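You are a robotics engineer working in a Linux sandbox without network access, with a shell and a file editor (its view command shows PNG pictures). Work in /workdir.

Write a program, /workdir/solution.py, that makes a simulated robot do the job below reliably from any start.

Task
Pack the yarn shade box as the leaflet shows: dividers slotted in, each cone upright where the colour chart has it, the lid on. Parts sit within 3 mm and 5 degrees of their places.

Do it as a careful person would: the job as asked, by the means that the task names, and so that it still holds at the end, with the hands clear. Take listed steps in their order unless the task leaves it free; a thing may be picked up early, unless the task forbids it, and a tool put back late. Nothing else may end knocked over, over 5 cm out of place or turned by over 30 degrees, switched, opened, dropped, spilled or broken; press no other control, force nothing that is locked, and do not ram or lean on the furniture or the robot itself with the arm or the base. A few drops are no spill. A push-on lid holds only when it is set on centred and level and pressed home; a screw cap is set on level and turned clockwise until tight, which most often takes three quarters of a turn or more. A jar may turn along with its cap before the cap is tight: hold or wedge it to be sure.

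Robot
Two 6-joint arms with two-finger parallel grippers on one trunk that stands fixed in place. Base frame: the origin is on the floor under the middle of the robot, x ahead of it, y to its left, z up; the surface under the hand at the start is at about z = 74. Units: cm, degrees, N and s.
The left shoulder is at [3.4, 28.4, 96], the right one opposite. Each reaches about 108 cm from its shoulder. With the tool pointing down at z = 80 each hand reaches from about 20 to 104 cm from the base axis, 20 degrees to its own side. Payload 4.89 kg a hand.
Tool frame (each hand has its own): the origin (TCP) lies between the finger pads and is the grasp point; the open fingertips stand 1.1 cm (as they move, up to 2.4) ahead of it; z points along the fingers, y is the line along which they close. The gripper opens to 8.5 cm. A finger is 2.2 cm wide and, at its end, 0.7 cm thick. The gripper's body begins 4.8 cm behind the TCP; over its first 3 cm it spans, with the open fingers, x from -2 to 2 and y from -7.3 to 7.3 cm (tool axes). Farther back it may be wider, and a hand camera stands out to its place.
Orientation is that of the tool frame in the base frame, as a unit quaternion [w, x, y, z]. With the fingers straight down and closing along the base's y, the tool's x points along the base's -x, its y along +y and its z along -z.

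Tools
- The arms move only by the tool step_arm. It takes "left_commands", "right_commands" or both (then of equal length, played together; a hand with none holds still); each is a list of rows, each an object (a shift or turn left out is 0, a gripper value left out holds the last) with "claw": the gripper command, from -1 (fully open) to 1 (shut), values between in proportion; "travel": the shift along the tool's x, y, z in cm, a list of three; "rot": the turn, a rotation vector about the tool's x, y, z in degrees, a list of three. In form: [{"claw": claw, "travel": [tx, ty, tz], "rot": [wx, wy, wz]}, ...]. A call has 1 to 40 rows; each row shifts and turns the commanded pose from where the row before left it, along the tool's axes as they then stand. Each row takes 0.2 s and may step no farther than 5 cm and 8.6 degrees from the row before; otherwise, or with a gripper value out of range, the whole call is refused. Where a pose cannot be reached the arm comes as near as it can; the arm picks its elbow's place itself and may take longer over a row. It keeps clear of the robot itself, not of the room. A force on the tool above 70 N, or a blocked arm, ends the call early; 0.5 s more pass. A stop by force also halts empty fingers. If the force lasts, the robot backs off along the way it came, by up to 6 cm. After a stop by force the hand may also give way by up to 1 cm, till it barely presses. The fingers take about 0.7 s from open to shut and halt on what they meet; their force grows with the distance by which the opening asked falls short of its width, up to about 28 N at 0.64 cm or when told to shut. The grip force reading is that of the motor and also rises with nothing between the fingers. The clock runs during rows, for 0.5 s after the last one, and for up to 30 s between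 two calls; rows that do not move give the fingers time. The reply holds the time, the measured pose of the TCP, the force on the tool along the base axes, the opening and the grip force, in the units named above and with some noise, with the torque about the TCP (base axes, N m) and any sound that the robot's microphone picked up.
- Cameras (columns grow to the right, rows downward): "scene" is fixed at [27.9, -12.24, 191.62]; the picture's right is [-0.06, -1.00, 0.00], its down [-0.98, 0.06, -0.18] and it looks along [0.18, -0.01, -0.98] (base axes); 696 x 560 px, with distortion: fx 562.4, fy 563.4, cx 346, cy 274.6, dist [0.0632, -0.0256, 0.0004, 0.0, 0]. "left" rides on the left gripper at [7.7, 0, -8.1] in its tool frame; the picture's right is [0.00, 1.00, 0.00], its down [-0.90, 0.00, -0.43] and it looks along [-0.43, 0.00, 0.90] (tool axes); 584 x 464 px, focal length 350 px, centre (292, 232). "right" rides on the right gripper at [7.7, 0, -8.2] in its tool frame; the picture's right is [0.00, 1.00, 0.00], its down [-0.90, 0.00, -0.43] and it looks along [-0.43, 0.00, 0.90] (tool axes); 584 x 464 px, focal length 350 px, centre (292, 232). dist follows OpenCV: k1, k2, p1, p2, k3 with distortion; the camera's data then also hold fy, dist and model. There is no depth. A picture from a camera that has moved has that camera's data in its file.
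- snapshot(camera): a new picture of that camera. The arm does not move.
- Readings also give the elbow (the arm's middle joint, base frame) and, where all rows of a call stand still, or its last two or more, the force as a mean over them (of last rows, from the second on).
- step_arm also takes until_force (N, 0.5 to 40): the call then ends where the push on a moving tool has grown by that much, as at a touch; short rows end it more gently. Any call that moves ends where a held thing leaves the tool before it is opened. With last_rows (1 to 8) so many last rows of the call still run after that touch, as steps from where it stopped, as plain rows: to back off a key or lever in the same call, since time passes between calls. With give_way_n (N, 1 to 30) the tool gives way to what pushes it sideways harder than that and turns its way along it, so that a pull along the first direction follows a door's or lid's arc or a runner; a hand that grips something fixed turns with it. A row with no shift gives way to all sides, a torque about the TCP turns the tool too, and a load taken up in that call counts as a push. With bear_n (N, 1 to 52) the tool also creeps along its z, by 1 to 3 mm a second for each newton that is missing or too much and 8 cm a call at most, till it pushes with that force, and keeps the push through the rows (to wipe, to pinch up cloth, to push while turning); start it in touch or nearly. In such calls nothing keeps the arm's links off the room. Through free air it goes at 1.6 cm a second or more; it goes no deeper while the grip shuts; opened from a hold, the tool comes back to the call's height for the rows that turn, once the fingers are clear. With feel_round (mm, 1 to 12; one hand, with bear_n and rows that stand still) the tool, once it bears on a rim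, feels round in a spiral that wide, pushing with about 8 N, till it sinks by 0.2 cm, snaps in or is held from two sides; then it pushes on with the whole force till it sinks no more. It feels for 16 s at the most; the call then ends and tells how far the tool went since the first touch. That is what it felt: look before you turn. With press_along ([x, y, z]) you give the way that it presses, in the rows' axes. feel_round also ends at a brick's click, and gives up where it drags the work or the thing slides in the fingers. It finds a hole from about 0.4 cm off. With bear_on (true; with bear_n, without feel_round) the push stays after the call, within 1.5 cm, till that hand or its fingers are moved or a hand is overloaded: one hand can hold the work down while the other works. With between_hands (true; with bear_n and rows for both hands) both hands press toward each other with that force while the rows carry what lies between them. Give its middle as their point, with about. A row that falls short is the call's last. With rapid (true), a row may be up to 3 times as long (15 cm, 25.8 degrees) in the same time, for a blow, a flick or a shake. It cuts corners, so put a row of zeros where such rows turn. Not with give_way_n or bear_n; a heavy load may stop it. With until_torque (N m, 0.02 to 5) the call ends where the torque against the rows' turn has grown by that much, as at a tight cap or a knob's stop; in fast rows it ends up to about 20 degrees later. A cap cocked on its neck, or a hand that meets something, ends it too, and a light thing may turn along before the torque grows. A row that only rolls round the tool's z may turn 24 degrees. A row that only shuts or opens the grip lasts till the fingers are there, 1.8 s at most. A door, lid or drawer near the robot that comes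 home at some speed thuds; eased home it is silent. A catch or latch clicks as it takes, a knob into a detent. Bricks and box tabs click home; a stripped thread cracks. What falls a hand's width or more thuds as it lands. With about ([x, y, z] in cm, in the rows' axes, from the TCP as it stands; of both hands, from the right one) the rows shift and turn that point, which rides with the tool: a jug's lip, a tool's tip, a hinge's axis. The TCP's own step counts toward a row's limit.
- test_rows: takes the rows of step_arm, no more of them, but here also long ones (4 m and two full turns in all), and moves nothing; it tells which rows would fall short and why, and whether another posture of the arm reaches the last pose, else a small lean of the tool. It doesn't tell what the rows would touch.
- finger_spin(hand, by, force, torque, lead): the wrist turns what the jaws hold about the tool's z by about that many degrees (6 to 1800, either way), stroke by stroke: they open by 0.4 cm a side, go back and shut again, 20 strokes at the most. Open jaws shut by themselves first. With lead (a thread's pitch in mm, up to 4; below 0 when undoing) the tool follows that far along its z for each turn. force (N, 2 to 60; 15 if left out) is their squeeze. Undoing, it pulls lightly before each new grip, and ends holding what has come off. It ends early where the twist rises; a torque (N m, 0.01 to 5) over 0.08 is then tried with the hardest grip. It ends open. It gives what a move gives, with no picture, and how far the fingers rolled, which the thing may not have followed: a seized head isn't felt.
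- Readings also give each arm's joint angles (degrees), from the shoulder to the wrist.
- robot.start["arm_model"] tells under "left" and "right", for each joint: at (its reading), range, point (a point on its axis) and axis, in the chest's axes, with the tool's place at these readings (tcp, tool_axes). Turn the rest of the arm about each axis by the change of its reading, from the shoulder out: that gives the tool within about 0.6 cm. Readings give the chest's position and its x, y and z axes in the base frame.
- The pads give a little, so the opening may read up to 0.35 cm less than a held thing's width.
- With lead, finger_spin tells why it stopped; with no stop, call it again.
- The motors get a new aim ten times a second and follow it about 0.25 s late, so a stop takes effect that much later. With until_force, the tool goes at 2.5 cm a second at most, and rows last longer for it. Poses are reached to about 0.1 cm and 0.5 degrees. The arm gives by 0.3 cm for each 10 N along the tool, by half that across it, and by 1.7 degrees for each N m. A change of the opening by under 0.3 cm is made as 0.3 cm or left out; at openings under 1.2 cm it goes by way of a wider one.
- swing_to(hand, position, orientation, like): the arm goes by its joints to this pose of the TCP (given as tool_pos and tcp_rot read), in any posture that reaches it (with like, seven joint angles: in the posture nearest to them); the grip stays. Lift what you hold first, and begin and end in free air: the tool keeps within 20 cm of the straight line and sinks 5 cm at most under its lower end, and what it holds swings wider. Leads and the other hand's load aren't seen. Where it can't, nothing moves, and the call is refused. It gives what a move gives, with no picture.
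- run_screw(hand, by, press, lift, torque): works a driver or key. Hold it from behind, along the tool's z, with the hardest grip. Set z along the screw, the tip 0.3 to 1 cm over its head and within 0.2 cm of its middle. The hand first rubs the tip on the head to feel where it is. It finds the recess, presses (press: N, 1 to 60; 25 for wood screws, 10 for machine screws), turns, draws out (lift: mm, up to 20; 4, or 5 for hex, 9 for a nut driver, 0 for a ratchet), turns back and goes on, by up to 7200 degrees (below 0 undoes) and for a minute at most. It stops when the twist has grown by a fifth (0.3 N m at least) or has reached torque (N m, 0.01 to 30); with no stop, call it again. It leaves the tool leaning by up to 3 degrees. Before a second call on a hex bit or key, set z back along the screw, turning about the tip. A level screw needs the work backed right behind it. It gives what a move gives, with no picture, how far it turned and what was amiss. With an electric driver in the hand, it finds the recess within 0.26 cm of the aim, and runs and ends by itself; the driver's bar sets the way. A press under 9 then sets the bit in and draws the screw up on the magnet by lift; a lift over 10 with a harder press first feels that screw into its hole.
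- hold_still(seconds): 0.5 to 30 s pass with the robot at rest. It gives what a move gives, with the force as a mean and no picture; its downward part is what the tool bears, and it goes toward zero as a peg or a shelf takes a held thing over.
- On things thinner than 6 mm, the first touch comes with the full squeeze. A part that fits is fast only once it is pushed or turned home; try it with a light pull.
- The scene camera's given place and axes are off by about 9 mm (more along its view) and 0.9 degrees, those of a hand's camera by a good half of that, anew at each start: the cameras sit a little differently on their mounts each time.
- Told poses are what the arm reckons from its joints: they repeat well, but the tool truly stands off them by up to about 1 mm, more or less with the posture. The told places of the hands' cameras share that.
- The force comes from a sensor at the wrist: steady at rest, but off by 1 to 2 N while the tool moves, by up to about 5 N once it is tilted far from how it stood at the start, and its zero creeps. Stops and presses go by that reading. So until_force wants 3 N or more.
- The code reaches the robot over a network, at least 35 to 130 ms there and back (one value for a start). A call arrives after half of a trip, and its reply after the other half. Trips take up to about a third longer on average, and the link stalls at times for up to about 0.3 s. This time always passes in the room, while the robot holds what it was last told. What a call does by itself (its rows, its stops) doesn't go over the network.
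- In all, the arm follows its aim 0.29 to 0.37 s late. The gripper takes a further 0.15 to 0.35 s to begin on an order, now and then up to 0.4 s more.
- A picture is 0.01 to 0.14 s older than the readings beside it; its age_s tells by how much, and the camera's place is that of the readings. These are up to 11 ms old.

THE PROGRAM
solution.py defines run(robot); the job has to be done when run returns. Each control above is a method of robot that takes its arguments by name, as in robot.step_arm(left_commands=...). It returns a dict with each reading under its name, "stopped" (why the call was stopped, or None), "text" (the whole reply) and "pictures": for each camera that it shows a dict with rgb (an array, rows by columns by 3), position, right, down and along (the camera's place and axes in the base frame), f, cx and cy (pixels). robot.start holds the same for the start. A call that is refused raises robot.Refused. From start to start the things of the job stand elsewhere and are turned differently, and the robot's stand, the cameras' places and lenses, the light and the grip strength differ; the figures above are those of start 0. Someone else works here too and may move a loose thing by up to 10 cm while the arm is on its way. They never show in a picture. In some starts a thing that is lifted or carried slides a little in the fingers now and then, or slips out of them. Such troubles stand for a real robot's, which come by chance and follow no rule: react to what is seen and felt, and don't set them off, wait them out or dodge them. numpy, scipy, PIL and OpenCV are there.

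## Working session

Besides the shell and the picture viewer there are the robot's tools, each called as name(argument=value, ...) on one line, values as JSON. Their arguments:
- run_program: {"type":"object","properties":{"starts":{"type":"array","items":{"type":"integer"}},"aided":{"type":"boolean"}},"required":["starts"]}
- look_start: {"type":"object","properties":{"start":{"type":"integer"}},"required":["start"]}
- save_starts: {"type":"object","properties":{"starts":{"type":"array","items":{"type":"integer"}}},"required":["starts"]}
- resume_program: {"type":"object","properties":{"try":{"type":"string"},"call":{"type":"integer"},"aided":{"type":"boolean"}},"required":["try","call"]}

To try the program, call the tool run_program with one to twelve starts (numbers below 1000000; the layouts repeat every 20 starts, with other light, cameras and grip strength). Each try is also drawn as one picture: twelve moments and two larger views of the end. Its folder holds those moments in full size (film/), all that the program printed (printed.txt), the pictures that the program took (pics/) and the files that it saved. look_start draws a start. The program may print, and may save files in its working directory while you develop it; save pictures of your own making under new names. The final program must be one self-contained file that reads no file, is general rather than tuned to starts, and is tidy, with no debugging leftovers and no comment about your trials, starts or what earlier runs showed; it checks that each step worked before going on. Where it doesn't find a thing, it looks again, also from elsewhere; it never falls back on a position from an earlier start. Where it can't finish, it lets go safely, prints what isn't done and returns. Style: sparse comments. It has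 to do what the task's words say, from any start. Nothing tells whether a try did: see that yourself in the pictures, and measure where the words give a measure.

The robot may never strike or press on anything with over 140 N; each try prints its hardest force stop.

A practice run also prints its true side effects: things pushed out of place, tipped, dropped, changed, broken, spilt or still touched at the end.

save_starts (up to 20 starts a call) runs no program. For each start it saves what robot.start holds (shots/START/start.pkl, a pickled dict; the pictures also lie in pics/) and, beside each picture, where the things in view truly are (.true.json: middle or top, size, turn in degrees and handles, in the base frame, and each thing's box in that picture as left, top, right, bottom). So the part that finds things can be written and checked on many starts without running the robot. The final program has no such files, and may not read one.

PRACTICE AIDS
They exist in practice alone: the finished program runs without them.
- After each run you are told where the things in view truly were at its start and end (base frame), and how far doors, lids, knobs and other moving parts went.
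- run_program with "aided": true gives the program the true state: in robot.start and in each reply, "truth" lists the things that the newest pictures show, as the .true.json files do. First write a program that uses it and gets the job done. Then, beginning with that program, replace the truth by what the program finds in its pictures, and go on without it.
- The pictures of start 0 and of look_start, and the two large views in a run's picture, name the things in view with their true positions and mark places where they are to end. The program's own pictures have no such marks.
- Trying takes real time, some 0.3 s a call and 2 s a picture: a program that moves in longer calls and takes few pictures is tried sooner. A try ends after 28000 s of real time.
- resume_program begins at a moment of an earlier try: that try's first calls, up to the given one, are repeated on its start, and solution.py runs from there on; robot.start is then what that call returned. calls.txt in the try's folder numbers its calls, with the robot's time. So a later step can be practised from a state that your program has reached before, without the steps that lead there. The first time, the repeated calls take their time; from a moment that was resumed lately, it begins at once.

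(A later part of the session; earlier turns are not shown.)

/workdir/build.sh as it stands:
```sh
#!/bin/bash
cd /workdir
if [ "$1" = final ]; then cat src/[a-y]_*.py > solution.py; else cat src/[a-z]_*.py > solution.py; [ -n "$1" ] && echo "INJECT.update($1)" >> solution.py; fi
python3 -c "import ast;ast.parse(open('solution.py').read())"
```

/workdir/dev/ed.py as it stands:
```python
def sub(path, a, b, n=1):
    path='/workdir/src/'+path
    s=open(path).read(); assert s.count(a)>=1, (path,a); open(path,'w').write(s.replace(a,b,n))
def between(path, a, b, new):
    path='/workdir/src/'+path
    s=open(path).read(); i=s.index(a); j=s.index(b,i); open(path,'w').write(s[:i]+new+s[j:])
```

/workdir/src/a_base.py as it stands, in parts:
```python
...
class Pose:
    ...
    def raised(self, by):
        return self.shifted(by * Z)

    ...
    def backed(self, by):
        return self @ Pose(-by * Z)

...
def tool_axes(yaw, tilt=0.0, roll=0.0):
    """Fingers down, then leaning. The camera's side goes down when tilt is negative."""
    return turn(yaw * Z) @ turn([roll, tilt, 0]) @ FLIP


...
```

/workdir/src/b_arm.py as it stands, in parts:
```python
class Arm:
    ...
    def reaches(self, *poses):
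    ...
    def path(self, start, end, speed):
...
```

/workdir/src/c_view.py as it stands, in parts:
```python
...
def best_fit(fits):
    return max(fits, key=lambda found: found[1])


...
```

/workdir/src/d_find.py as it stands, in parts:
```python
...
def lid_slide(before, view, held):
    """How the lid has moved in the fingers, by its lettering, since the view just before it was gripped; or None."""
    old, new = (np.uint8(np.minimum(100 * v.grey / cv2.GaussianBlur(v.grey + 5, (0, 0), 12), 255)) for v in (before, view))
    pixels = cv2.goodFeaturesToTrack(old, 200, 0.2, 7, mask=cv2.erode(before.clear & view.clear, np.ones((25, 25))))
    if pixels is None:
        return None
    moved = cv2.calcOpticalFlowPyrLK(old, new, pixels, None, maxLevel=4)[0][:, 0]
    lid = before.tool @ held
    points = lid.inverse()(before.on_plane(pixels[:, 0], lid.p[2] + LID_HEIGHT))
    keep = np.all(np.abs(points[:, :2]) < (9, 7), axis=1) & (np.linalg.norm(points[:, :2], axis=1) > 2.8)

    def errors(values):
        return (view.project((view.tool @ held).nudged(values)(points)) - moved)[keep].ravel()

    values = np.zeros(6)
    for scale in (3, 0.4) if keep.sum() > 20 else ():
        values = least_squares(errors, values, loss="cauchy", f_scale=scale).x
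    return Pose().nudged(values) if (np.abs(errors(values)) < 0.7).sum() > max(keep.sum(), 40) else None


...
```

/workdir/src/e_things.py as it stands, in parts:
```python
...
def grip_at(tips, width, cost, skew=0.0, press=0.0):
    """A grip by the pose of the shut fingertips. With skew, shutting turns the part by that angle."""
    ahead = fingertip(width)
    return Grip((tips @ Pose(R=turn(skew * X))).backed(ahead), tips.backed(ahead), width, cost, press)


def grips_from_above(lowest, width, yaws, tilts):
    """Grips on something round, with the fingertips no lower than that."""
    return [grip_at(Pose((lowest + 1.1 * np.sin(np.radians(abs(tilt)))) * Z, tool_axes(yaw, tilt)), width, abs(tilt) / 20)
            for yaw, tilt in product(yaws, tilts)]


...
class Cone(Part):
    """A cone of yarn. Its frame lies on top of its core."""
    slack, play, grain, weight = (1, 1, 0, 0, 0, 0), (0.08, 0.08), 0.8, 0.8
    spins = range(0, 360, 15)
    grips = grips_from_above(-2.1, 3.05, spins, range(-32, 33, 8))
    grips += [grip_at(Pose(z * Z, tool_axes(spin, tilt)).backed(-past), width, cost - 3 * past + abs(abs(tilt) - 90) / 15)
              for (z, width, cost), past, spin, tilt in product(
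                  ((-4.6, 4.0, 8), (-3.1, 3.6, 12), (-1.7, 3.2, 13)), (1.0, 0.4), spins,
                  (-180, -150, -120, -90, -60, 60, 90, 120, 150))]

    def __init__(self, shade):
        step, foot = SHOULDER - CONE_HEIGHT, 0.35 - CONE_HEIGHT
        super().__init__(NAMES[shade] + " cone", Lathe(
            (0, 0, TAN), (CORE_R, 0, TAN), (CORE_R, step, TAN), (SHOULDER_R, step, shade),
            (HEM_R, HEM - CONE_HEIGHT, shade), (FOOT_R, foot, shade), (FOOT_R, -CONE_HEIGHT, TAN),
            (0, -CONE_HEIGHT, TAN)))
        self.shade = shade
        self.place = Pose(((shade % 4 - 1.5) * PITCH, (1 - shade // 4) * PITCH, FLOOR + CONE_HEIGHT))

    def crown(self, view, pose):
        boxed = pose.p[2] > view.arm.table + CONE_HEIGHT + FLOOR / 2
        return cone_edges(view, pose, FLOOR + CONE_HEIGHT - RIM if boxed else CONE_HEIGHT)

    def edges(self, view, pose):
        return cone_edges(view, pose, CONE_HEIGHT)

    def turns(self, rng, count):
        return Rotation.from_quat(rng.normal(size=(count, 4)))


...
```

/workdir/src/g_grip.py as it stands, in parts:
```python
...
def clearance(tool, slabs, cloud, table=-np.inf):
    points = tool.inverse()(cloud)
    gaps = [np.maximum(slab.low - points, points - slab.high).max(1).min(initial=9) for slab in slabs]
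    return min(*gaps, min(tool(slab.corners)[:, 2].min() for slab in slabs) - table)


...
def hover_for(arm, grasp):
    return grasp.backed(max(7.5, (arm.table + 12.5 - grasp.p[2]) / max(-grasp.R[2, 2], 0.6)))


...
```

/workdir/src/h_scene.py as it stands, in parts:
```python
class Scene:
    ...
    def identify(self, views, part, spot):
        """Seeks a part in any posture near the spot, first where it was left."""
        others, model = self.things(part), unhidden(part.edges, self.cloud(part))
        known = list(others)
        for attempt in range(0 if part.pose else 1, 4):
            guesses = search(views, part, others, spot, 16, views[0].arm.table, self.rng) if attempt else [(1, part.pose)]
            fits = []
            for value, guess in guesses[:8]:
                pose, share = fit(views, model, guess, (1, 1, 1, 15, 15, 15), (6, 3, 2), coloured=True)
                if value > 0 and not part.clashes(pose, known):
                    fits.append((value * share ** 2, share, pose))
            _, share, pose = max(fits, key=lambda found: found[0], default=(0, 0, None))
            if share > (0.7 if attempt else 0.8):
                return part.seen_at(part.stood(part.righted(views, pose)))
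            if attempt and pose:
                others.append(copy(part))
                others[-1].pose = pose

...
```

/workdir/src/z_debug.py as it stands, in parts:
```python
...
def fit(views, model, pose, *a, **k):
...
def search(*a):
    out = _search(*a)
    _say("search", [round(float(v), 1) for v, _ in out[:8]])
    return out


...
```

```bash
cd /workdir && cat src/i_job.py
```

```text
# Shifts of a divider's end in search of its groove: back from the wall, and along it.
WIPES = [*product([0.0], (0, 0.1, 0.2, 0.05, -0.1, -0.2, -0.3)), *product([0.12], (-0.15, 0, 0.15, 0.3, 0.4, 0, -0.4))]


class Job(Scene):
    def __init__(self, robot):
        super().__init__(robot)
        self.spurned = []

    def persist(self, step, *details):
        """Repeats a step until it reports that it is done."""
        for _ in range(14):
            try:
                if step(*details):
                    return
            except Failure as trouble:
                print("Trying again:", trouble)
                self.withdraw()
        raise Unfinished("a step kept failing")

    def withdraw(self):
        """Frees and raises both hands, as far as that can be done."""
        for arm, recourse in product(self.arms, (self.set_down, self.lower, None)):
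            try:
                if recourse and arm.load:
                    recourse(arm)
                elif not recourse and arm.aim.p[2] < arm.table + 14:
                    arm.move(arm.aim.at_height(arm.table + 15))
            except Failure as trouble:
                print("While letting go:", trouble)

    def plan(self, part, *without):
        arm, cloud = self.arm_for(part, part.centre), self.cloud(part, *without)
        plan = plan_grip(arm, part, cloud, self.spurned)
        if plan and plan.cost < 3:
            return plan
        second = plan_grip(self.other(arm), part, cloud, self.spurned)
        return second if second and (not plan or second.cost + 2 < plan.cost) else plan

    def take(self, part):
        """Picks up a part and returns the arm that holds it."""
        plan = self.plan(part)
        if not plan:
            self.make_room(part)
            raise Failure(f"there was no room to grip the {part.name}")
        arm, part.packed = self.use(plan.arm), False
        if part in self.cards and part.standing:
            heading = arm.heading(part.pose.p)
            view = arm.inspect(part.pose.p, 24, heading + wrap(part.pose.yaw + 90 - heading, 180), tilt=8)
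            self.confirm(part, view and fit_card(view, part.pose, part.length, 8))
            plan = plan_grip(arm, part, self.cloud(part), self.spurned)
            require(plan, f"there is no room to grip the {part.name}")
        self.seize(plan)
        self.hoist(arm, 2)
        return arm

    def make_room(self, part):
        """Puts aside a neighbour that is in the way, after which the part has to be looked at again."""
        tree, options = cKDTree(part.pose(part.points)), []
        for other in self.things(part, self.box, self.rack, self.lid):
            distance = tree.query(other.pose(other.points))[0].min()
            if distance < 4 and (other in self.cones or not other.packed) and self.plan(other):
                options.append((distance + 4 * (not self.plan(part, other)), other))
        try:
            if options:
                self.set_down(self.take(min(options, key=lambda option: option[0])[1]))
        finally:
            part.sure = False

    def hoist(self, arm, by):
        """Lifts the load. If it sticks or brings something up with it, it is left where it was."""
        start, part = arm.aim, arm.load
        if arm.feel(start.raised(by), force=15, rest=4) or arm.tare - arm.support() > part.weight + 1.7:
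            arm.feel(start, force=8)
            part.sure = False
            arm.let_go()
            raise Failure(f"the {part.name} is stuck")

    def confirm(self, part, pose):
        part.pose, part.sure = pose or part.pose, bool(pose)
        require(pose, f"the {part.name} is not where it was")

    def seize(self, plan):
        """Closes in on a part along the fingers and shuts them, looking before either."""
        _, arm, part, grip, opening = plan
        hover, offered = hover_for(arm, part.pose @ grip.start), self.other(arm).load and part.pose
        arm.travel(hover, arm.table + 14, opening=opening, rest=1)
        self.confirm(part, self.refit([arm.look()], part) or offered)
        grasp = part.pose @ grip.start
        try:
            if arm.feel(grasp, rest=3):
                self.spurned.append(grasp)
                self.confirm(part, None)
            arm.grasp_view, arm.tare = arm.look(), arm.support()
            self.confirm(part, (offered or self.refit([arm.grasp_view], part, 6)) and part.pose)
            if grip.press and arm.feel(grasp.backed(-grip.press), force=4, speed=0.25):
                arm.move(arm.aim.backed(fingertip(grip.width) - fingertip(opening)))
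            if not max(grip.width - 0.5, 0.12) < arm.grip(0) < grip.width + 0.4:
                self.spurned.append(grasp)
                arm.grip(opening)
                self.confirm(part, None)
        except Failure:
            arm.move(hover_for(arm, arm.aim), speed=2)
            raise
        miss = grasp.inverse() @ arm.pose
        arm.load, arm.held = part, grip.seat.nudged(np.r_[miss.p * [1, 0, 1], turn_of(miss.R) * Y]).inverse()

    def carry(self, arm, goal, **options):
        """Takes the load to the goal, high enough to pass over all that stands on the way."""
        load, cloud = arm.held(arm.load.skin(1.5)[:, :3]), self.cloud()
        route = [arm.aim] + arm.path(arm.aim, goal, 4.5)
        hang = max(pose.p[2] - pose(load)[:, 2].min() for pose in route)
        swept = cKDTree(np.concatenate([pose(load)[:, :2] for pose in route]))
        below = cloud[swept.query(cloud[:, :2], distance_upper_bound=2.5)[0] < 2.5]
        arm.travel(goal, below[:, 2].max(initial=arm.table + FLOOR + CONE_HEIGHT) + 1.5 + hang, **options)

    def gauge(self, view, edges, slack, slides=(0,), reach=10, coloured=True):
        """How the load lies off its supposed pose in the fingers, in its own frame."""
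        supposed = view.tool @ view.arm.held
        pose, share = best_fit(fit([view], edges, supposed.raised(-slide), slack, (reach, 4, 2), coloured) for slide in slides)
        require(share > 0.5, f"the {view.arm.load.name} has shifted in the fingers")
        return supposed.inverse() @ pose

    def hand_over(self, giver):
        """Passes a part that was picked up lying to the other hand, which takes it from its top."""
        part, found = giver.load, plan_handover(giver, self.other(giver))
        require(found, f"the {part.name} cannot be stood up in this grip")
        meeting, plan = found
        self.carry(giver, meeting, rest=2)
        self.seize(plan)
        giver.let_go()
        return self.use(plan.arm)

    def free_spot(self, arm):
        """A pose of the tool that rests its load on free table, or a divider on the lid. Upturned loads are tipped."""
        part, lid, grip = arm.load, self.lid, arm.held.inverse()
        if part is lid and self.lid_home:
            return min((self.lid_home.spun(spin) @ grip for spin in lid.spins), key=arm.twist)
        tilt, roll = tool_angles(grip.R)[1:] if grip.lean < 42 else (0, 30 * (grip.lean > 138))
        stance = Pose(R=tool_axes(0, tilt, roll)) @ arm.held
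        load = stance(part.skin(1.5)[:, :3])
        stance = flat(np.r_[load.mean(0)[:2], load[:, 2].min()], stance.yaw).inverse() @ stance
        load, cloud, options = stance(part.skin(1.5)[:, :3]), self.cloud(), []
        if part in self.cards and lid.sure and lid.standing:
            options = [(-9, lid.pose @ flat((0, y, LID_HEIGHT), yaw)) for y in (-5.2, 5.2) for yaw in (0, 180)]
        tree = cKDTree(cloud[:, :2])
        for x, y, yaw in product(range(36, 73, 3), range(-48, 49, 3), range(0, 360, 30)):
            spot = flat((x, y, arm.table), yaw)
            points = spot(load)[:, :2]
            room = tree.query(points, distance_upper_bound=7)[0].min()
            if room > 1.5 and (self.area.find_simplex(points) >= 0).all():
                options.append((np.linalg.norm(spot.p - arm.aim.p) / 25 - min(room, 7), spot))
        slabs = hand(arm.opening + 1.2, arm.opening)
        options = [(cost, spot @ stance @ grip) for cost, spot in options]
        for _, tool in sorted(options, key=lambda option: option[0] + arm.twist(option[1]) / 200):
            if clearance(tool.raised(0.8), slabs, cloud) > 0.5 and arm.reaches(tool, tool.raised(10), hover_for(arm, tool)):
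                return tool
        raise Failure("there is no free spot on the table")

    def set_down(self, arm):
        goal = self.free_spot(self.use(arm))
        if arm.load is self.lid:
            self.swing_lid(arm, goal)
        else:
            self.carry(arm, goal.raised(7))
        self.lower(arm, goal)

    def lower(self, arm, goal=None):
        """Lowers the load till it rests on something, and leaves it there."""
        part = arm.load
        goal = goal or arm.aim.raised(arm.table - (arm.aim @ arm.held)(part.points)[:, 2].min())
        if not arm.feel(goal.raised(1), force=4):
            arm.feel(goal.raised(-0.8), force=3.5, speed=0.25)
        part.sure = False
        arm.let_go()

    def handiest(self, arm, place):
        """Of the places that are the same for the load, the one that suits the arm and its camera best."""
        cloud, slabs, options = self.cloud(), hand(arm.opening + 1.2, arm.opening), []
        cloud = cloud[np.linalg.norm(cloud - self.box.pose(place.p), axis=1) < 16]
        for twin in map(place.spun, arm.load.spins):
            tool = self.box.pose @ twin @ arm.held.inverse()
            room, sight = clearance(tool, slabs, cloud), rim_in_sight(tool.raised(7.5), self.box.pose)
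            if room > -0.2:
                options.append((arm.twist(tool) / 120 - min(room, 0.6) - min(sight / 25, 2), twin, tool))
        for _, twin, tool in sorted(options, key=lambda option: option[0]):
            if arm.reaches(tool, tool.raised(8.5)):
                return twin
        raise Failure(f"the {arm.load.name} cannot be put in with this grip")

    def dip(self, arm, entries):
        """Tries poses at which the load just meets its opening till it sinks in from one, and returns that or None."""
        depth, caught, tools = 0.3, False, [entry @ arm.held.inverse() for entry in entries]
        if arm.feel(tools[0].raised(0.6)):
            return None
        arm.settle(tools[0].raised(0.3))
        for entry, tool in zip(entries, tools):
            if caught:
                arm.follow([arm.aim.at_height(tool.p[2] + 0.3), tool.raised(0.3)], rest=2)
            zero = arm.support()
            for depth in (depth, depth + 0.3):
                arm.follow([tool.raised(-depth)], rest=2)
                caught = arm.support() > zero + 1.7
                if caught:
                    break
            if not caught or depth > 1:
                return None if caught else entry
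        return None

    def feed_end(self, arm, level, side, tilt, zero):
        """Rocks one end of a long divider onto the rim and wipes it across its groove till it drops in.

        While that end is caught, the divider turns in the fingers. Returns the shift that worked, or None.
        """
        entry = level @ about(np.array([side * LONG / 2, 0, -CARD_HEIGHT]), side * tilt * Y)
        lever, above, spring = level.R @ X * side * LONG / 2, (entry @ arm.held.inverse()).raised(0.4), 0.0
        if arm.feel(above):
            return None
        arm.settle(above)
        for x, y in WIPES if arm.support(lever) < zero + 1.7 else ():
            shift = Pose((-side * x, y, 0))
            for rock in side * np.array([0, 1.5, 3]):
                arm.follow([entry @ shift @ about(-CARD_HEIGHT * Z, rock * Y) @ arm.held.inverse()], rest=2)
                if arm.support(lever) > zero + 1.7:
                    arm.held, spring = arm.held @ about(-Z, -rock * Y), side * 0.7
                    break
            else:
                arm.held = arm.held @ about(-Z, spring * Y)
                return shift
        return None

    def press_home(self, arm, entry, seat):
        """Lowers a load that has entered its opening; True if it arrives at its seat."""
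        if not entry:
            return False
        goal = entry.at_height(seat.p[2]) @ arm.held.inverse()
        arm.feel(goal.raised(-0.8), force=8, speed=0.4)
        return arm.pose.p[2] < goal.p[2] + 0.7

    def slot_long(self, arm, seat):
        """Feeds one end into its groove, then the other."""
        level, readings = seat.raised(CARD_HEIGHT), []
        for height in (2.8, 2.4, 2.0):
            arm.move(level.raised(height) @ arm.held.inverse(), rest=3)
            readings.append([arm.support(seat.R @ X * side * LONG / 2) for side in (-1, 1)])
        for side, tilt, onward, zero in zip((-1, 1), (2.0, -3.5), (-0.12, 0.05), np.mean(readings, axis=0)):
            shift = self.feed_end(arm, level, side, tilt, zero)
            if not shift:
                return False
            level = level @ shift @ Pose(onward * X)
        arm.move(level.raised(-0.8) @ arm.held.inverse(), speed=0.3)
        return self.press_home(arm, level, seat)

    def slot_short(self, arm, seat):
        """Finds the way between the walls, then into the notches."""
        arm.move(seat.raised(6.4) @ arm.held.inverse())
        offsets = [*product((0, 0.1, -0.1, 0.2, -0.2), [0]), *product((0, 0.1, -0.1), (0.2, -0.2))]
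        entry = self.dip(arm, [seat @ Pose((x, y, CARD_HEIGHT)) for x, y in offsets])
        offsets = [*product((0, 0.15, -0.15, 0.3, -0.3), [0]), *product((0, 0.15, -0.15), (1.5, -1.5))]
        entry = entry and self.dip(arm, [entry @ flat((0, y, -CARD_HEIGHT / 2), yaw) for y, yaw in offsets])
        return self.press_home(arm, entry, seat)

    def level_card(self, arm, place):
        """Presses a divider on a wall's rim, which brings it level in the fingers and tells its height."""
        middle = np.add(OUTER, INNER)[int(arm.load.length == LONG)] / 2
        rest = self.box.pose @ Pose(middle * place.R[:, 1] + (RIM + CARD_HEIGHT) * Z, place.R)
        goal = rest @ arm.held.inverse()
        self.carry(arm, goal.raised(3))
        require(arm.feel(goal.raised(-1), force=9, speed=0.4), "the divider missed the box's rim")
        now = arm.pose @ arm.held
        arm.held = arm.pose.inverse() @ flat(now.p, now.yaw).at_height(rest.p[2])

    def sight_box(self, arm, station):
        """Carries the load to a station in the box's frame, and returns a picture in which the box was measured."""
        for _ in range(3):
            self.carry(arm, self.box.pose @ station @ arm.held.inverse(), rest=3)
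            view = arm.look()
            if self.track_box(view):
                return view
            self.survey_box(arm)
        raise Failure("the box does not show from above its place")

    def put_card(self, arm, place):
        card = arm.load
        if arm.held.R[0, 0] > 0:
            arm.held = arm.held.spun(180)
        require(abs(arm.held.p[0]) < 1.5 and angle_of(arm.held.R @ FLIP) < 6, "the divider needs a straighter grip")
        place = self.handiest(arm, place)
        station = place @ Pose((-4.5 if card.length == LONG else -1.5, 0, 6.4))
        for go in range(4):
            if go:
                self.sight_box(arm, station)
                self.level_card(arm, place)
            view = self.sight_box(arm, station)
            seat, arm.tare = self.box.pose @ place, arm.support() + card.weight
            arm.held = arm.held @ self.gauge(view, held_edge, (0, 1, 0, 0, 0, 5), coloured=False)
            shift = card_shift(view, view.tool @ arm.held, card.length) or 0.0
            arm.held = arm.held @ Pose(shift * X * (0.5 if abs(shift) < 0.2 else 1))
            if (self.slot_long if card.length == LONG else self.slot_short)(arm, seat):
                break
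            self.hoist(arm, seat.p[2] + 6.4 - card.pose.p[2])
        else:
            raise Failure("the divider does not go in")
        arm.let_go()
        heading = arm.heading(seat.p)
        view = arm.inspect(seat.p, 26, heading + wrap(seat.yaw + 90 - heading, 180), tilt=-16)
        tracked = view and self.track_box(view)
        card.pose = self.box.pose @ place
        self.confirm(card, tracked and self.refit([view], card))
        card.sure = self.in_place(card, place)

    def put_cone(self, arm, place):
        cone, place, foot = arm.load, self.handiest(arm, place), -CONE_HEIGHT * Z
        view = self.sight_box(arm, place.raised(7.5))
        slide = self.gauge(view, cone.edges, (0.3, 0.3, 0.5, 4, 4, 0), (0, 0.5, 1, 1.5), 5)
        arm.held = arm.held @ (slide if angle_of(slide.R) > 2.5 else Pose(slide(foot) - foot))
        goal = self.box.pose @ place @ arm.held.inverse()
        arm.move(goal.raised(4.8))
        if arm.feel(goal.raised(1.0), force=4):
            arm.move(goal.raised(7.5))
            raise Failure(f"the {cone.name} met something above its cell")
        arm.settle(goal.raised(0.6))
        arm.feel(goal.raised(-0.4), force=3.5, speed=0.25)
        arm.let_go()
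        view = arm.look()
        self.track_box(view)
        cone.pose = self.box.pose @ place
        self.confirm(cone, self.refit([view], cone, 12))

    def swing_lid(self, arm, goal):
        """Brings the lid above the goal. It is turned in front of the box, away from the boards."""
        waypoint = self.box.pose.p - 7 * X + (9 - (goal.R @ arm.held.p)[2]) * Z
        self.carry(arm, Pose(waypoint, arm.aim.R), speed=3)
        arm.move(Pose(waypoint, goal.R), goal.at_height(waypoint[2]), speed=3, rest=3)

    def put_lid(self, arm):
        seat = self.box.pose @ self.handiest(arm, self.lid.place)
        self.swing_lid(arm, seat @ arm.held.inverse())
        slide = lid_slide(arm.grasp_view, arm.look(), arm.held)
        require(slide and angle_of(slide.R) < 12, "the lid has shifted in the fingers")
        arm.held, arm.tare = arm.held @ slide, arm.support() + self.lid.weight
        offsets = [0 * X] + [turn(angle * Z) @ X * size for size in (0.12, 0.25) for angle in range(0, 1080, 135)]
        entry = self.dip(arm, [seat @ Pose(offset + (RIM - FLOOR) * Z) for offset in offsets])
        if not self.press_home(arm, entry, seat):
            self.hoist(arm, seat.p[2] + 7.5 - self.lid.pose.p[2])
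            raise Failure("the lid does not go on")
        self.lid.sure = False
        arm.let_go(2)

    def in_place(self, part, place, within=0.22):
        error = (self.box.pose @ place).inverse() @ part.pose
        straight = part in self.cones or abs(wrap(error.yaw, 180)) < 2.5
        return part.standing and straight and np.linalg.norm(error.p[:2]) < within and abs(error.p[2]) < 0.28

    def pack(self, part):
        """One go at putting a part in its place; True once it is there. Dividers of one length are interchangeable."""
        twins = [twin for twin in self.parts if twin.name == part.name and not twin.packed]
        for twin in twins:
            if not twin.sure:
                self.hunt(twin)
        if self.in_place(part, part.place):
            part.packed, self.spurned = True, []
            return True
        for cone in self.cones:
            if cone is not part and cone.sure and np.linalg.norm((cone.centre - self.box.pose(part.place.p))[:2]) < 3:
                self.set_down(self.take(cone))
                return False
        if len(twins) > 1:
            twin = min(twins, key=self.effort)
            part.pose, twin.pose = twin.pose, part.pose
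        arm = self.take(part)
        if arm.held.inverse().lean > 42:
            arm = self.hand_over(arm)
        (self.put_cone if part in self.cones else self.put_card)(arm, part.place)
        return False

    def effort(self, card):
        """Dividers that have left the rack come first, then the nearer ones."""
        plan = self.plan(card)
        return 20 * self.racked(card) + plan.cost + card.centre[0] / 20 if plan else np.inf

    def audit(self, parts):
        """Measures the box and these parts in it; True if all are in place."""
        arm = self.use(self.right)
        centre, heading = self.box.pose(RIM * Z), arm.heading(self.box.pose.p)
        views = [arm.inspect(centre, 28, heading + yaw, tilt) for yaw, tilt in ((60, 8), (0, -8), (-60, 8))]
        views = [view for view in views if view]
        if not (views and self.track_box(*views)):
            self.survey_box(arm)
            return False
        for part in parts:
            pose = self.refit(views, part)
            part.pose, part.sure = pose or part.pose, bool(pose)
        if parts is self.cones:
            self.sort_shades(views)
        for part in parts:
            part.packed = part.sure and self.in_place(part, part.place, 0.26)
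        return all(part.packed for part in parts)

    def fill(self, parts):
        """Packs the parts that are not yet in place, in their order, and then checks them all."""
        for part in parts:
            if not part.packed:
                self.persist(self.pack, part)
        return self.audit(parts)

    def close(self):
        """One go at the lid, once the cones are all in place under it; True when it is on."""
        lid = self.lid
        if not lid.sure:
            self.hunt(lid)
        # The lid hides the box, but it can sink to its seat only around the box's walls.
        lid.packed = self.in_place(lid, lid.place, 1.5)
        if lid.packed:
            return True
        if self.near_box(lid.pose(lid.points), -0.5) or not lid.standing:
            self.set_down(self.take(lid))
        elif self.fill(self.cones):
            self.put_lid(self.take(lid))
        return False

    def run(self):
        try:
            self.persist(self.prepare, self.left)
            self.persist(self.survey_cones)
            self.persist(self.prepare, self.right)
            self.persist(self.survey_rest)
            self.persist(self.fill, self.cards)
            self.persist(self.close)
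        except Unfinished as trouble:
            print("Stopped:", trouble)
        self.withdraw()
        for arm in self.arms:
            try:
                arm.park()
            except Failure as trouble:
                print(f"The {arm.side} arm is not parked:", trouble)
        missing = [part.name for part in self.parts if not part.packed]
        print("Not in place: " + ", ".join(missing) if missing else "The box is packed.")


def run(robot):
    Job(robot).run()
```

```bash
cd /workdir && python3 - <<'EOF'
import sys
sys.path.insert(0,'dev')
from ed import sub
sub('src/d_find.py','''    old, new = (np.uint8(np.minimum(100 * v.grey / cv2.GaussianBlur(v.grey + 5, (0, 0), 12), 255)) for v in (before, view))
''','''    old, new = (np.uint8(np.minimum(100 * v.grey / cv2.GaussianBlur(v.grey + 5, (0, 0), 12), 255))
                for v in (before, view))
''')
sub('src/e_things.py','''    return [grip_at(Pose((lowest + 1.1 * np.sin(np.radians(abs(tilt)))) * Z, tool_axes(yaw, tilt)), width, abs(tilt) / 20)
            for yaw, tilt in product(yaws, tilts)]
''','''    heights = {tilt: lowest + 1.1 * np.sin(np.radians(abs(tilt))) for tilt in tilts}
    return [grip_at(Pose(heights[tilt] * Z, tool_axes(yaw, tilt)), width, abs(tilt) / 20)
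            for yaw, tilt in product(yaws, tilts)]
''')
sub('src/e_things.py','''    grips += [grip_at(Pose(z * Z, tool_axes(spin, tilt)).backed(-past), width, cost - 3 * past + abs(abs(tilt) - 90) / 15)
''','''    grips += [grip_at(Pose(z * Z, tool_axes(spin, tilt)).backed(-past), width,
                      cost - 3 * past + abs(abs(tilt) - 90) / 15)
''')
sub('src/h_scene.py','''        known = list(others)
        for attempt in range(0 if part.pose else 1, 4):
            guesses = search(views, part, others, spot, 16, views[0].arm.table, self.rng) if attempt else [(1, part.pose)]
''','''        known, table = list(others), views[0].arm.table
        for attempt in range(0 if part.pose else 1, 4):
            guesses = search(views, part, others, spot, 16, table, self.rng) if attempt else [(1, part.pose)]
''')
sub('src/i_job.py','''        pose, share = best_fit(fit([view], edges, supposed.raised(-slide), slack, (reach, 4, 2), coloured) for slide in slides)
''','''        pose, share = best_fit(fit([view], edges, supposed.raised(-slide), slack, (reach, 4, 2), coloured)
                               for slide in slides)
''')
sub('src/i_job.py','''            if clearance(tool.raised(0.8), slabs, cloud) > 0.5 and arm.reaches(tool, tool.raised(10), hover_for(arm, tool)):
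''','''            roomy = clearance(tool.raised(0.8), slabs, cloud) > 0.5
            if roomy and arm.reaches(tool, tool.raised(10), hover_for(arm, tool)):
''')
EOF
./build.sh; awk 'length>120{print FILENAME": "FNR}' src/[a-y]*.py; cat src/z_debug.py | head -180; cat dev/brief.py; rm -rf old/src_025; cp -r src old/src_025
```

```text
src/d_find.py: 156
src/e_things.py: 91
src/e_things.py: 189
src/h_scene.py: 163
src/i_job.py: 122
src/i_job.py: 158


import sys as _sys, pickle as _pickle, traceback as _traceback, time as _time
_run, _send, _fit, _search = run, Arm.send, fit, search
_views, _calls, _state = [], [], dict(depth=0, time=0.0, truth=None, drops={}, job=None)
INJECT = {}


def _where(n=4, skip=2):
    f, names = _sys._getframe(skip), []
    while f and len(names) < n:
        if not f.f_code.co_name.startswith(("_", "<")):
            names.append(f.f_code.co_name)
        f = f.f_back
    return names


def _say(*a):
    print("%6.1f" % _state["time"] + "  " * _state["depth"], *a)


def _fmt(a):
    if isinstance(a, Thing): return a.name
    if isinstance(a, Arm): return a.side
    if isinstance(a, Pose): return "P%s%s" % (a.p.round(2), turn_of(a.R).round(1))
    if isinstance(a, Plan): return "Plan(%.1f %s %s open %.1f w %.1f at %s ang %s)" % (a.cost, a.arm.side, a.part.name, a.opening, a.grip.width, a.grip.start.p.round(1), tool_angles((a.part.pose @ a.grip.start).R).round(0))
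    if isinstance(a, View): return "v%d" % getattr(a, "n", -1)
    if isinstance(a, (list, tuple)): return "[" + ",".join(_fmt(x) for x in a[:4]) + "]"
    if isinstance(a, np.ndarray): return str(a.round(1)) if a.size < 7 else "arr"
    if callable(a): return getattr(a, "__name__", "f")
    return str(a)


def _dlook(self):
    snap = self.robot.snapshot(camera=self.side)
    v = View(snap["pictures"][self.side], self)
    v.n = len(_views)
    _state["truth"] = snap.get("truth")
    _views.append(dict(side=self.side, tool=(v.tool.p, v.tool.R), opening=v.opening, mount=self.mount.copy(),
                       table=self.table, told=(v.told.p, v.told.R), where=_where(), time=self.reading["time"],
                       truth=snap.get("truth"), palette=self.palette,
                       things=[(t.name, t.sure, t.packed, t.pose and (t.pose.p, t.pose.R)) for t in (_state["job"].box, _state["job"].rack, *_state["job"].parts)]))
    return v


def _dsend(self, rows, **options):
    where = _where(7)
    if self.load and "carry" in where and "set_down" not in where and "hand_over" not in where and len(rows) > 5:
        kind = type(self.load).__name__
        rng, key = _state["rng"], id(self.load)
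        if key not in _state["drops"]:
            _state["drops"][key] = rng.random() < INJECT.get(kind, 0)
            if _state["drops"][key]:
                k = int(rng.integers(1, len(rows) - 3))
                rows = rows[:k + 3]
                rows[k]["claw"] = 1 - 2 * (self.opening + 2.5) / OPEN
                _say("INJECT drop of", self.load.name, "at row", k)
                self.robot.step_arm(**{self.side + "_commands": rows})
                rows, options = [{"claw": 1}, {}], {}
    try:
        return _send(self, rows, **options)
    finally:
        r = self.reading
        _state["time"] = r["time"]
        _calls.append({k: v for k, v in r.items() if k not in ("pictures", "truth")})
        extra = [l for l in r["text"].split("\n") if not l.startswith(("time", "left", "right", "chest")) or "out of reach" in l]
        extra = ["TOUCH" if "as much as was asked" in l else l for l in extra if l and not l.startswith("truth")]
        if extra or "dip" in where or "feed_end" in where or "hoist" in where:
            _say("!!" if extra else "..", self.side, where[1:3], extra, self.pose.p, self.opening, r.get(self.side + "_mean force", r[self.side + "_force"]), r[self.side + "_moment"])


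def fit(views, model, pose, *a, **k):
    out = _fit(views, model, pose, *a, **k)
    w = [n for n in _where(2) if n != "best_fit"][0]
    if w in ("refit", "gauge", "track_box", "identify"):
        d = pose.inverse() @ out[0]
        _say("fit", w, _fmt(views), "%.2f" % out[1], d.p.round(2), turn_of(d.R).round(1), out[0].p.round(2) if w != "gauge" else "")
    return out


_lid_slide = lid_slide


def lid_slide(*a):
    out = _lid_slide(*a)
    _say("lid_slide", _fmt(out))
    return out


def search(*a):
    out = _search(*a)
    _say("search", [round(float(v), 1) for v, _ in out[:8]])
    return out


def _truth_of(part):
    key = "cone" if isinstance(part, Cone) else part.name
    near = [t for t in _state["truth"] or [] if key in t["name"]]
    if near and part.pose:
        t = min(near, key=lambda t: np.linalg.norm(t["centre"] - part.centre))
        return "true %s tilt %s yaw %s err %s" % (t["centre"], t["tilt"], t["yaw"], (part.centre - t["centre"]).round(2))


def _trace(cls, name):
    inner = getattr(cls, name)

    def _wrapped(self, *a, **k):
        _state["job"] = self
        _say(name, *map(_fmt, a))
        _state["depth"] += 1
        try:
            out = inner(self, *a, **k)
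            if name == "identify":
                p = a[1]
                _say("=>", p.name, p.sure, p.pose and (p.centre.round(2), "up", p.pose.R[:, 2].round(2), "yaw %.0f" % p.pose.yaw), _truth_of(p))
            elif name == "in_place":
                e = (self.box.pose @ a[1]).inverse() @ a[0].pose
                box = [t for t in _state["truth"] or [] if t["name"] == "shade box"]
                if np.linalg.norm(e.p) < 3: _say("=>", out, e.p.round(2), _truth_of(a[0]), box and (box[0]["centre"], box[0]["yaw"], self.box.pose.p.round(2), round(self.box.pose.yaw, 1)))
            elif name == "hoist":
                _say("=> weight %.2f" % (a[0].tare - a[0].support()), a[0].load.name)
            elif name == "prepare":
                _say("=>", a[0].mount.round(2), self.box.pose.p.round(2), round(self.box.pose.yaw, 1))
            elif name.startswith("survey_") and name != "survey_box":
                _say("=>", [(p.name, p.sure and p.centre[:2].round(1).tolist()) for p in self.parts if (p in self.cones) == (name == "survey_cones")])
            elif out is not None and name not in ("pack", "take"):
                _say("=>", _fmt(out))
            return out
        finally:
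            _state["depth"] -= 1
    setattr(cls, name, _wrapped)


for _n in ("prepare survey_box survey_cones survey_rest survey_rack identify examine hunt withdraw take seize hand_over free_spot set_down lower "
           "dip feed_end hoist press_home level_card put_card put_cone put_lid in_place pack audit close make_room").split():
    if hasattr(Job, _n):
        _trace(Job, _n)
Arm.look, Arm.send = _dlook, _dsend
_take = Job.take


def _dtake(self, part):
    rng = _state["rng"]
    _state["takes"] = n = _state.get("takes", 0) + 1
    plan = _state.setdefault("stale", dict(rack=rng.integers(1, 6), box=rng.integers(1, 16), lid=rng.integers(8, 16)))
    for key, things in (("rack", [self.rack] + [c for c in self.cards if self.racked(c)]), ("lid", [self.lid]),
                        ("box", [self.box] + [p for p in self.parts if p.packed])):
        if INJECT.get("stale") and plan[key] == n:
            shift = turn(rng.uniform(0, 360) * Z) @ X * rng.uniform(2, 10)
            move = Pose(shift) @ about(things[0].pose.p, rng.uniform(-20, 20) * Z)
            _say("INJECT stale", key, shift.round(1), turn_of(move.R).round(0))
            for t in things:
                t.pose = move @ t.pose
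    return _take(self, part)


Job.take = _dtake


def run(robot):
    np.set_printoptions(suppress=True, linewidth=250, precision=3)
    _state["rng"] = np.random.default_rng(int(np.asarray(robot.start["pictures"]["scene"]["rgb"], np.int64).sum()) + INJECT.get("seed", 0))
    out, _sys.stdout = _sys.stdout, open("log.txt", "w", buffering=1)
    try:
        _run(robot)
    except Exception:
        _traceback.print_exc(file=_sys.stdout)
    finally:
        _pickle.dump(dict(views=_views, calls=_calls), open("log.pkl", "wb"))
        _sys.stdout = out
        text = open("log.txt").read()
        print(text.count("Trying again"), "retries;", text.strip().split("\n")[-1])
import sys,re
# condensed log: retries, recoveries, final errors
for run in sys.argv[1:]:
    lines=open(f'/workdir/runs/{run}/log.txt').read().split('\n'); print('==',run)
    for k,l in enumerate(lines):
        if re.search(r'Trying again|While letting|Leaving|Stopped|Not in place|is packed|INJECT|Traceback|Error|lid_slide| (examine|hand_over|set_down|level_card|nudge|survey_box) |=> [a-z]+ (cone|divider) |=> lid ',l) or ('!!' in l and 'TOUCH' not in l): print(k,re.sub(' +',' ',l)[:210])
        m=re.search(r'fit gauge \S+ ([0-9.]+) \[([^\]]*)\] \[([^\]]*)\]',l)
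        if m and 0 and (max(abs(float(x)) for x in m.group(2).split())>.25 or max(abs(float(x)) for x in m.group(3).split())>2.5 or float(m.group(1))<.6): print(k,re.sub(' +',' ',l)[:150])
        if re.search(r'=> False \[',l): print(k,re.sub(' +',' ',l)[:150])Traceback (most recent call last):
  File "<stdin>", line 4, in <module>
  File "/workdir/dev/ed.py", line 3, in sub
    s=open(path).read(); assert s.count(a)>=1, (path,a); open(path,'w').write(s.replace(a,b,n))
      ~~~~^^^^^^
FileNotFoundError: [Errno 2] No such file or directory: '/workdir/src/src/d_find.py'
```

```bash
cd /workdir && python3 - <<'EOF'
import sys
sys.path.insert(0,'dev')
from ed import sub
sub('d_find.py','''    old, new = (np.uint8(np.minimum(100 * v.grey / cv2.GaussianBlur(v.grey + 5, (0, 0), 12), 255)) for v in (before, view))
''','''    old, new = (np.uint8(np.minimum(100 * v.grey / cv2.GaussianBlur(v.grey + 5, (0, 0), 12), 255))
                for v in (before, view))
''')
sub('e_things.py','''    return [grip_at(Pose((lowest + 1.1 * np.sin(np.radians(abs(tilt)))) * Z, tool_axes(yaw, tilt)), width, abs(tilt) / 20)
            for yaw, tilt in product(yaws, tilts)]
''','''    heights = {tilt: lowest + 1.1 * np.sin(np.radians(abs(tilt))) for tilt in tilts}
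    return [grip_at(Pose(heights[tilt] * Z, tool_axes(yaw, tilt)), width, abs(tilt) / 20)
            for yaw, tilt in product(yaws, tilts)]
''')
sub('e_things.py','''    grips += [grip_at(Pose(z * Z, tool_axes(spin, tilt)).backed(-past), width, cost - 3 * past + abs(abs(tilt) - 90) / 15)
''','''    grips += [grip_at(Pose(z * Z, tool_axes(spin, tilt)).backed(-past), width,
                      cost - 3 * past + abs(abs(tilt) - 90) / 15)
''')
sub('h_scene.py','''        known = list(others)
        for attempt in range(0 if part.pose else 1, 4):
            guesses = search(views, part, others, spot, 16, views[0].arm.table, self.rng) if attempt else [(1, part.pose)]
''','''        known, table = list(others), views[0].arm.table
        for attempt in range(0 if part.pose else 1, 4):
            guesses = search(views, part, others, spot, 16, table, self.rng) if attempt else [(1, part.pose)]
''')
sub('i_job.py','''        pose, share = best_fit(fit([view], edges, supposed.raised(-slide), slack, (reach, 4, 2), coloured) for slide in slides)
''','''        pose, share = best_fit(fit([view], edges, supposed.raised(-slide), slack, (reach, 4, 2), coloured)
                               for slide in slides)
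''')
sub('i_job.py','''            if clearance(tool.raised(0.8), slabs, cloud) > 0.5 and arm.reaches(tool, tool.raised(10), hover_for(arm, tool)):
''','''            roomy = clearance(tool.raised(0.8), slabs, cloud) > 0.5
            if roomy and arm.reaches(tool, tool.raised(10), hover_for(arm, tool)):
''')
EOF
./build.sh; awk 'length>120{print FILENAME": "FNR}' src/[a-y]*.py; rm -rf old/src_025; cp -r src old/src_025
```

```text
(no output)
```

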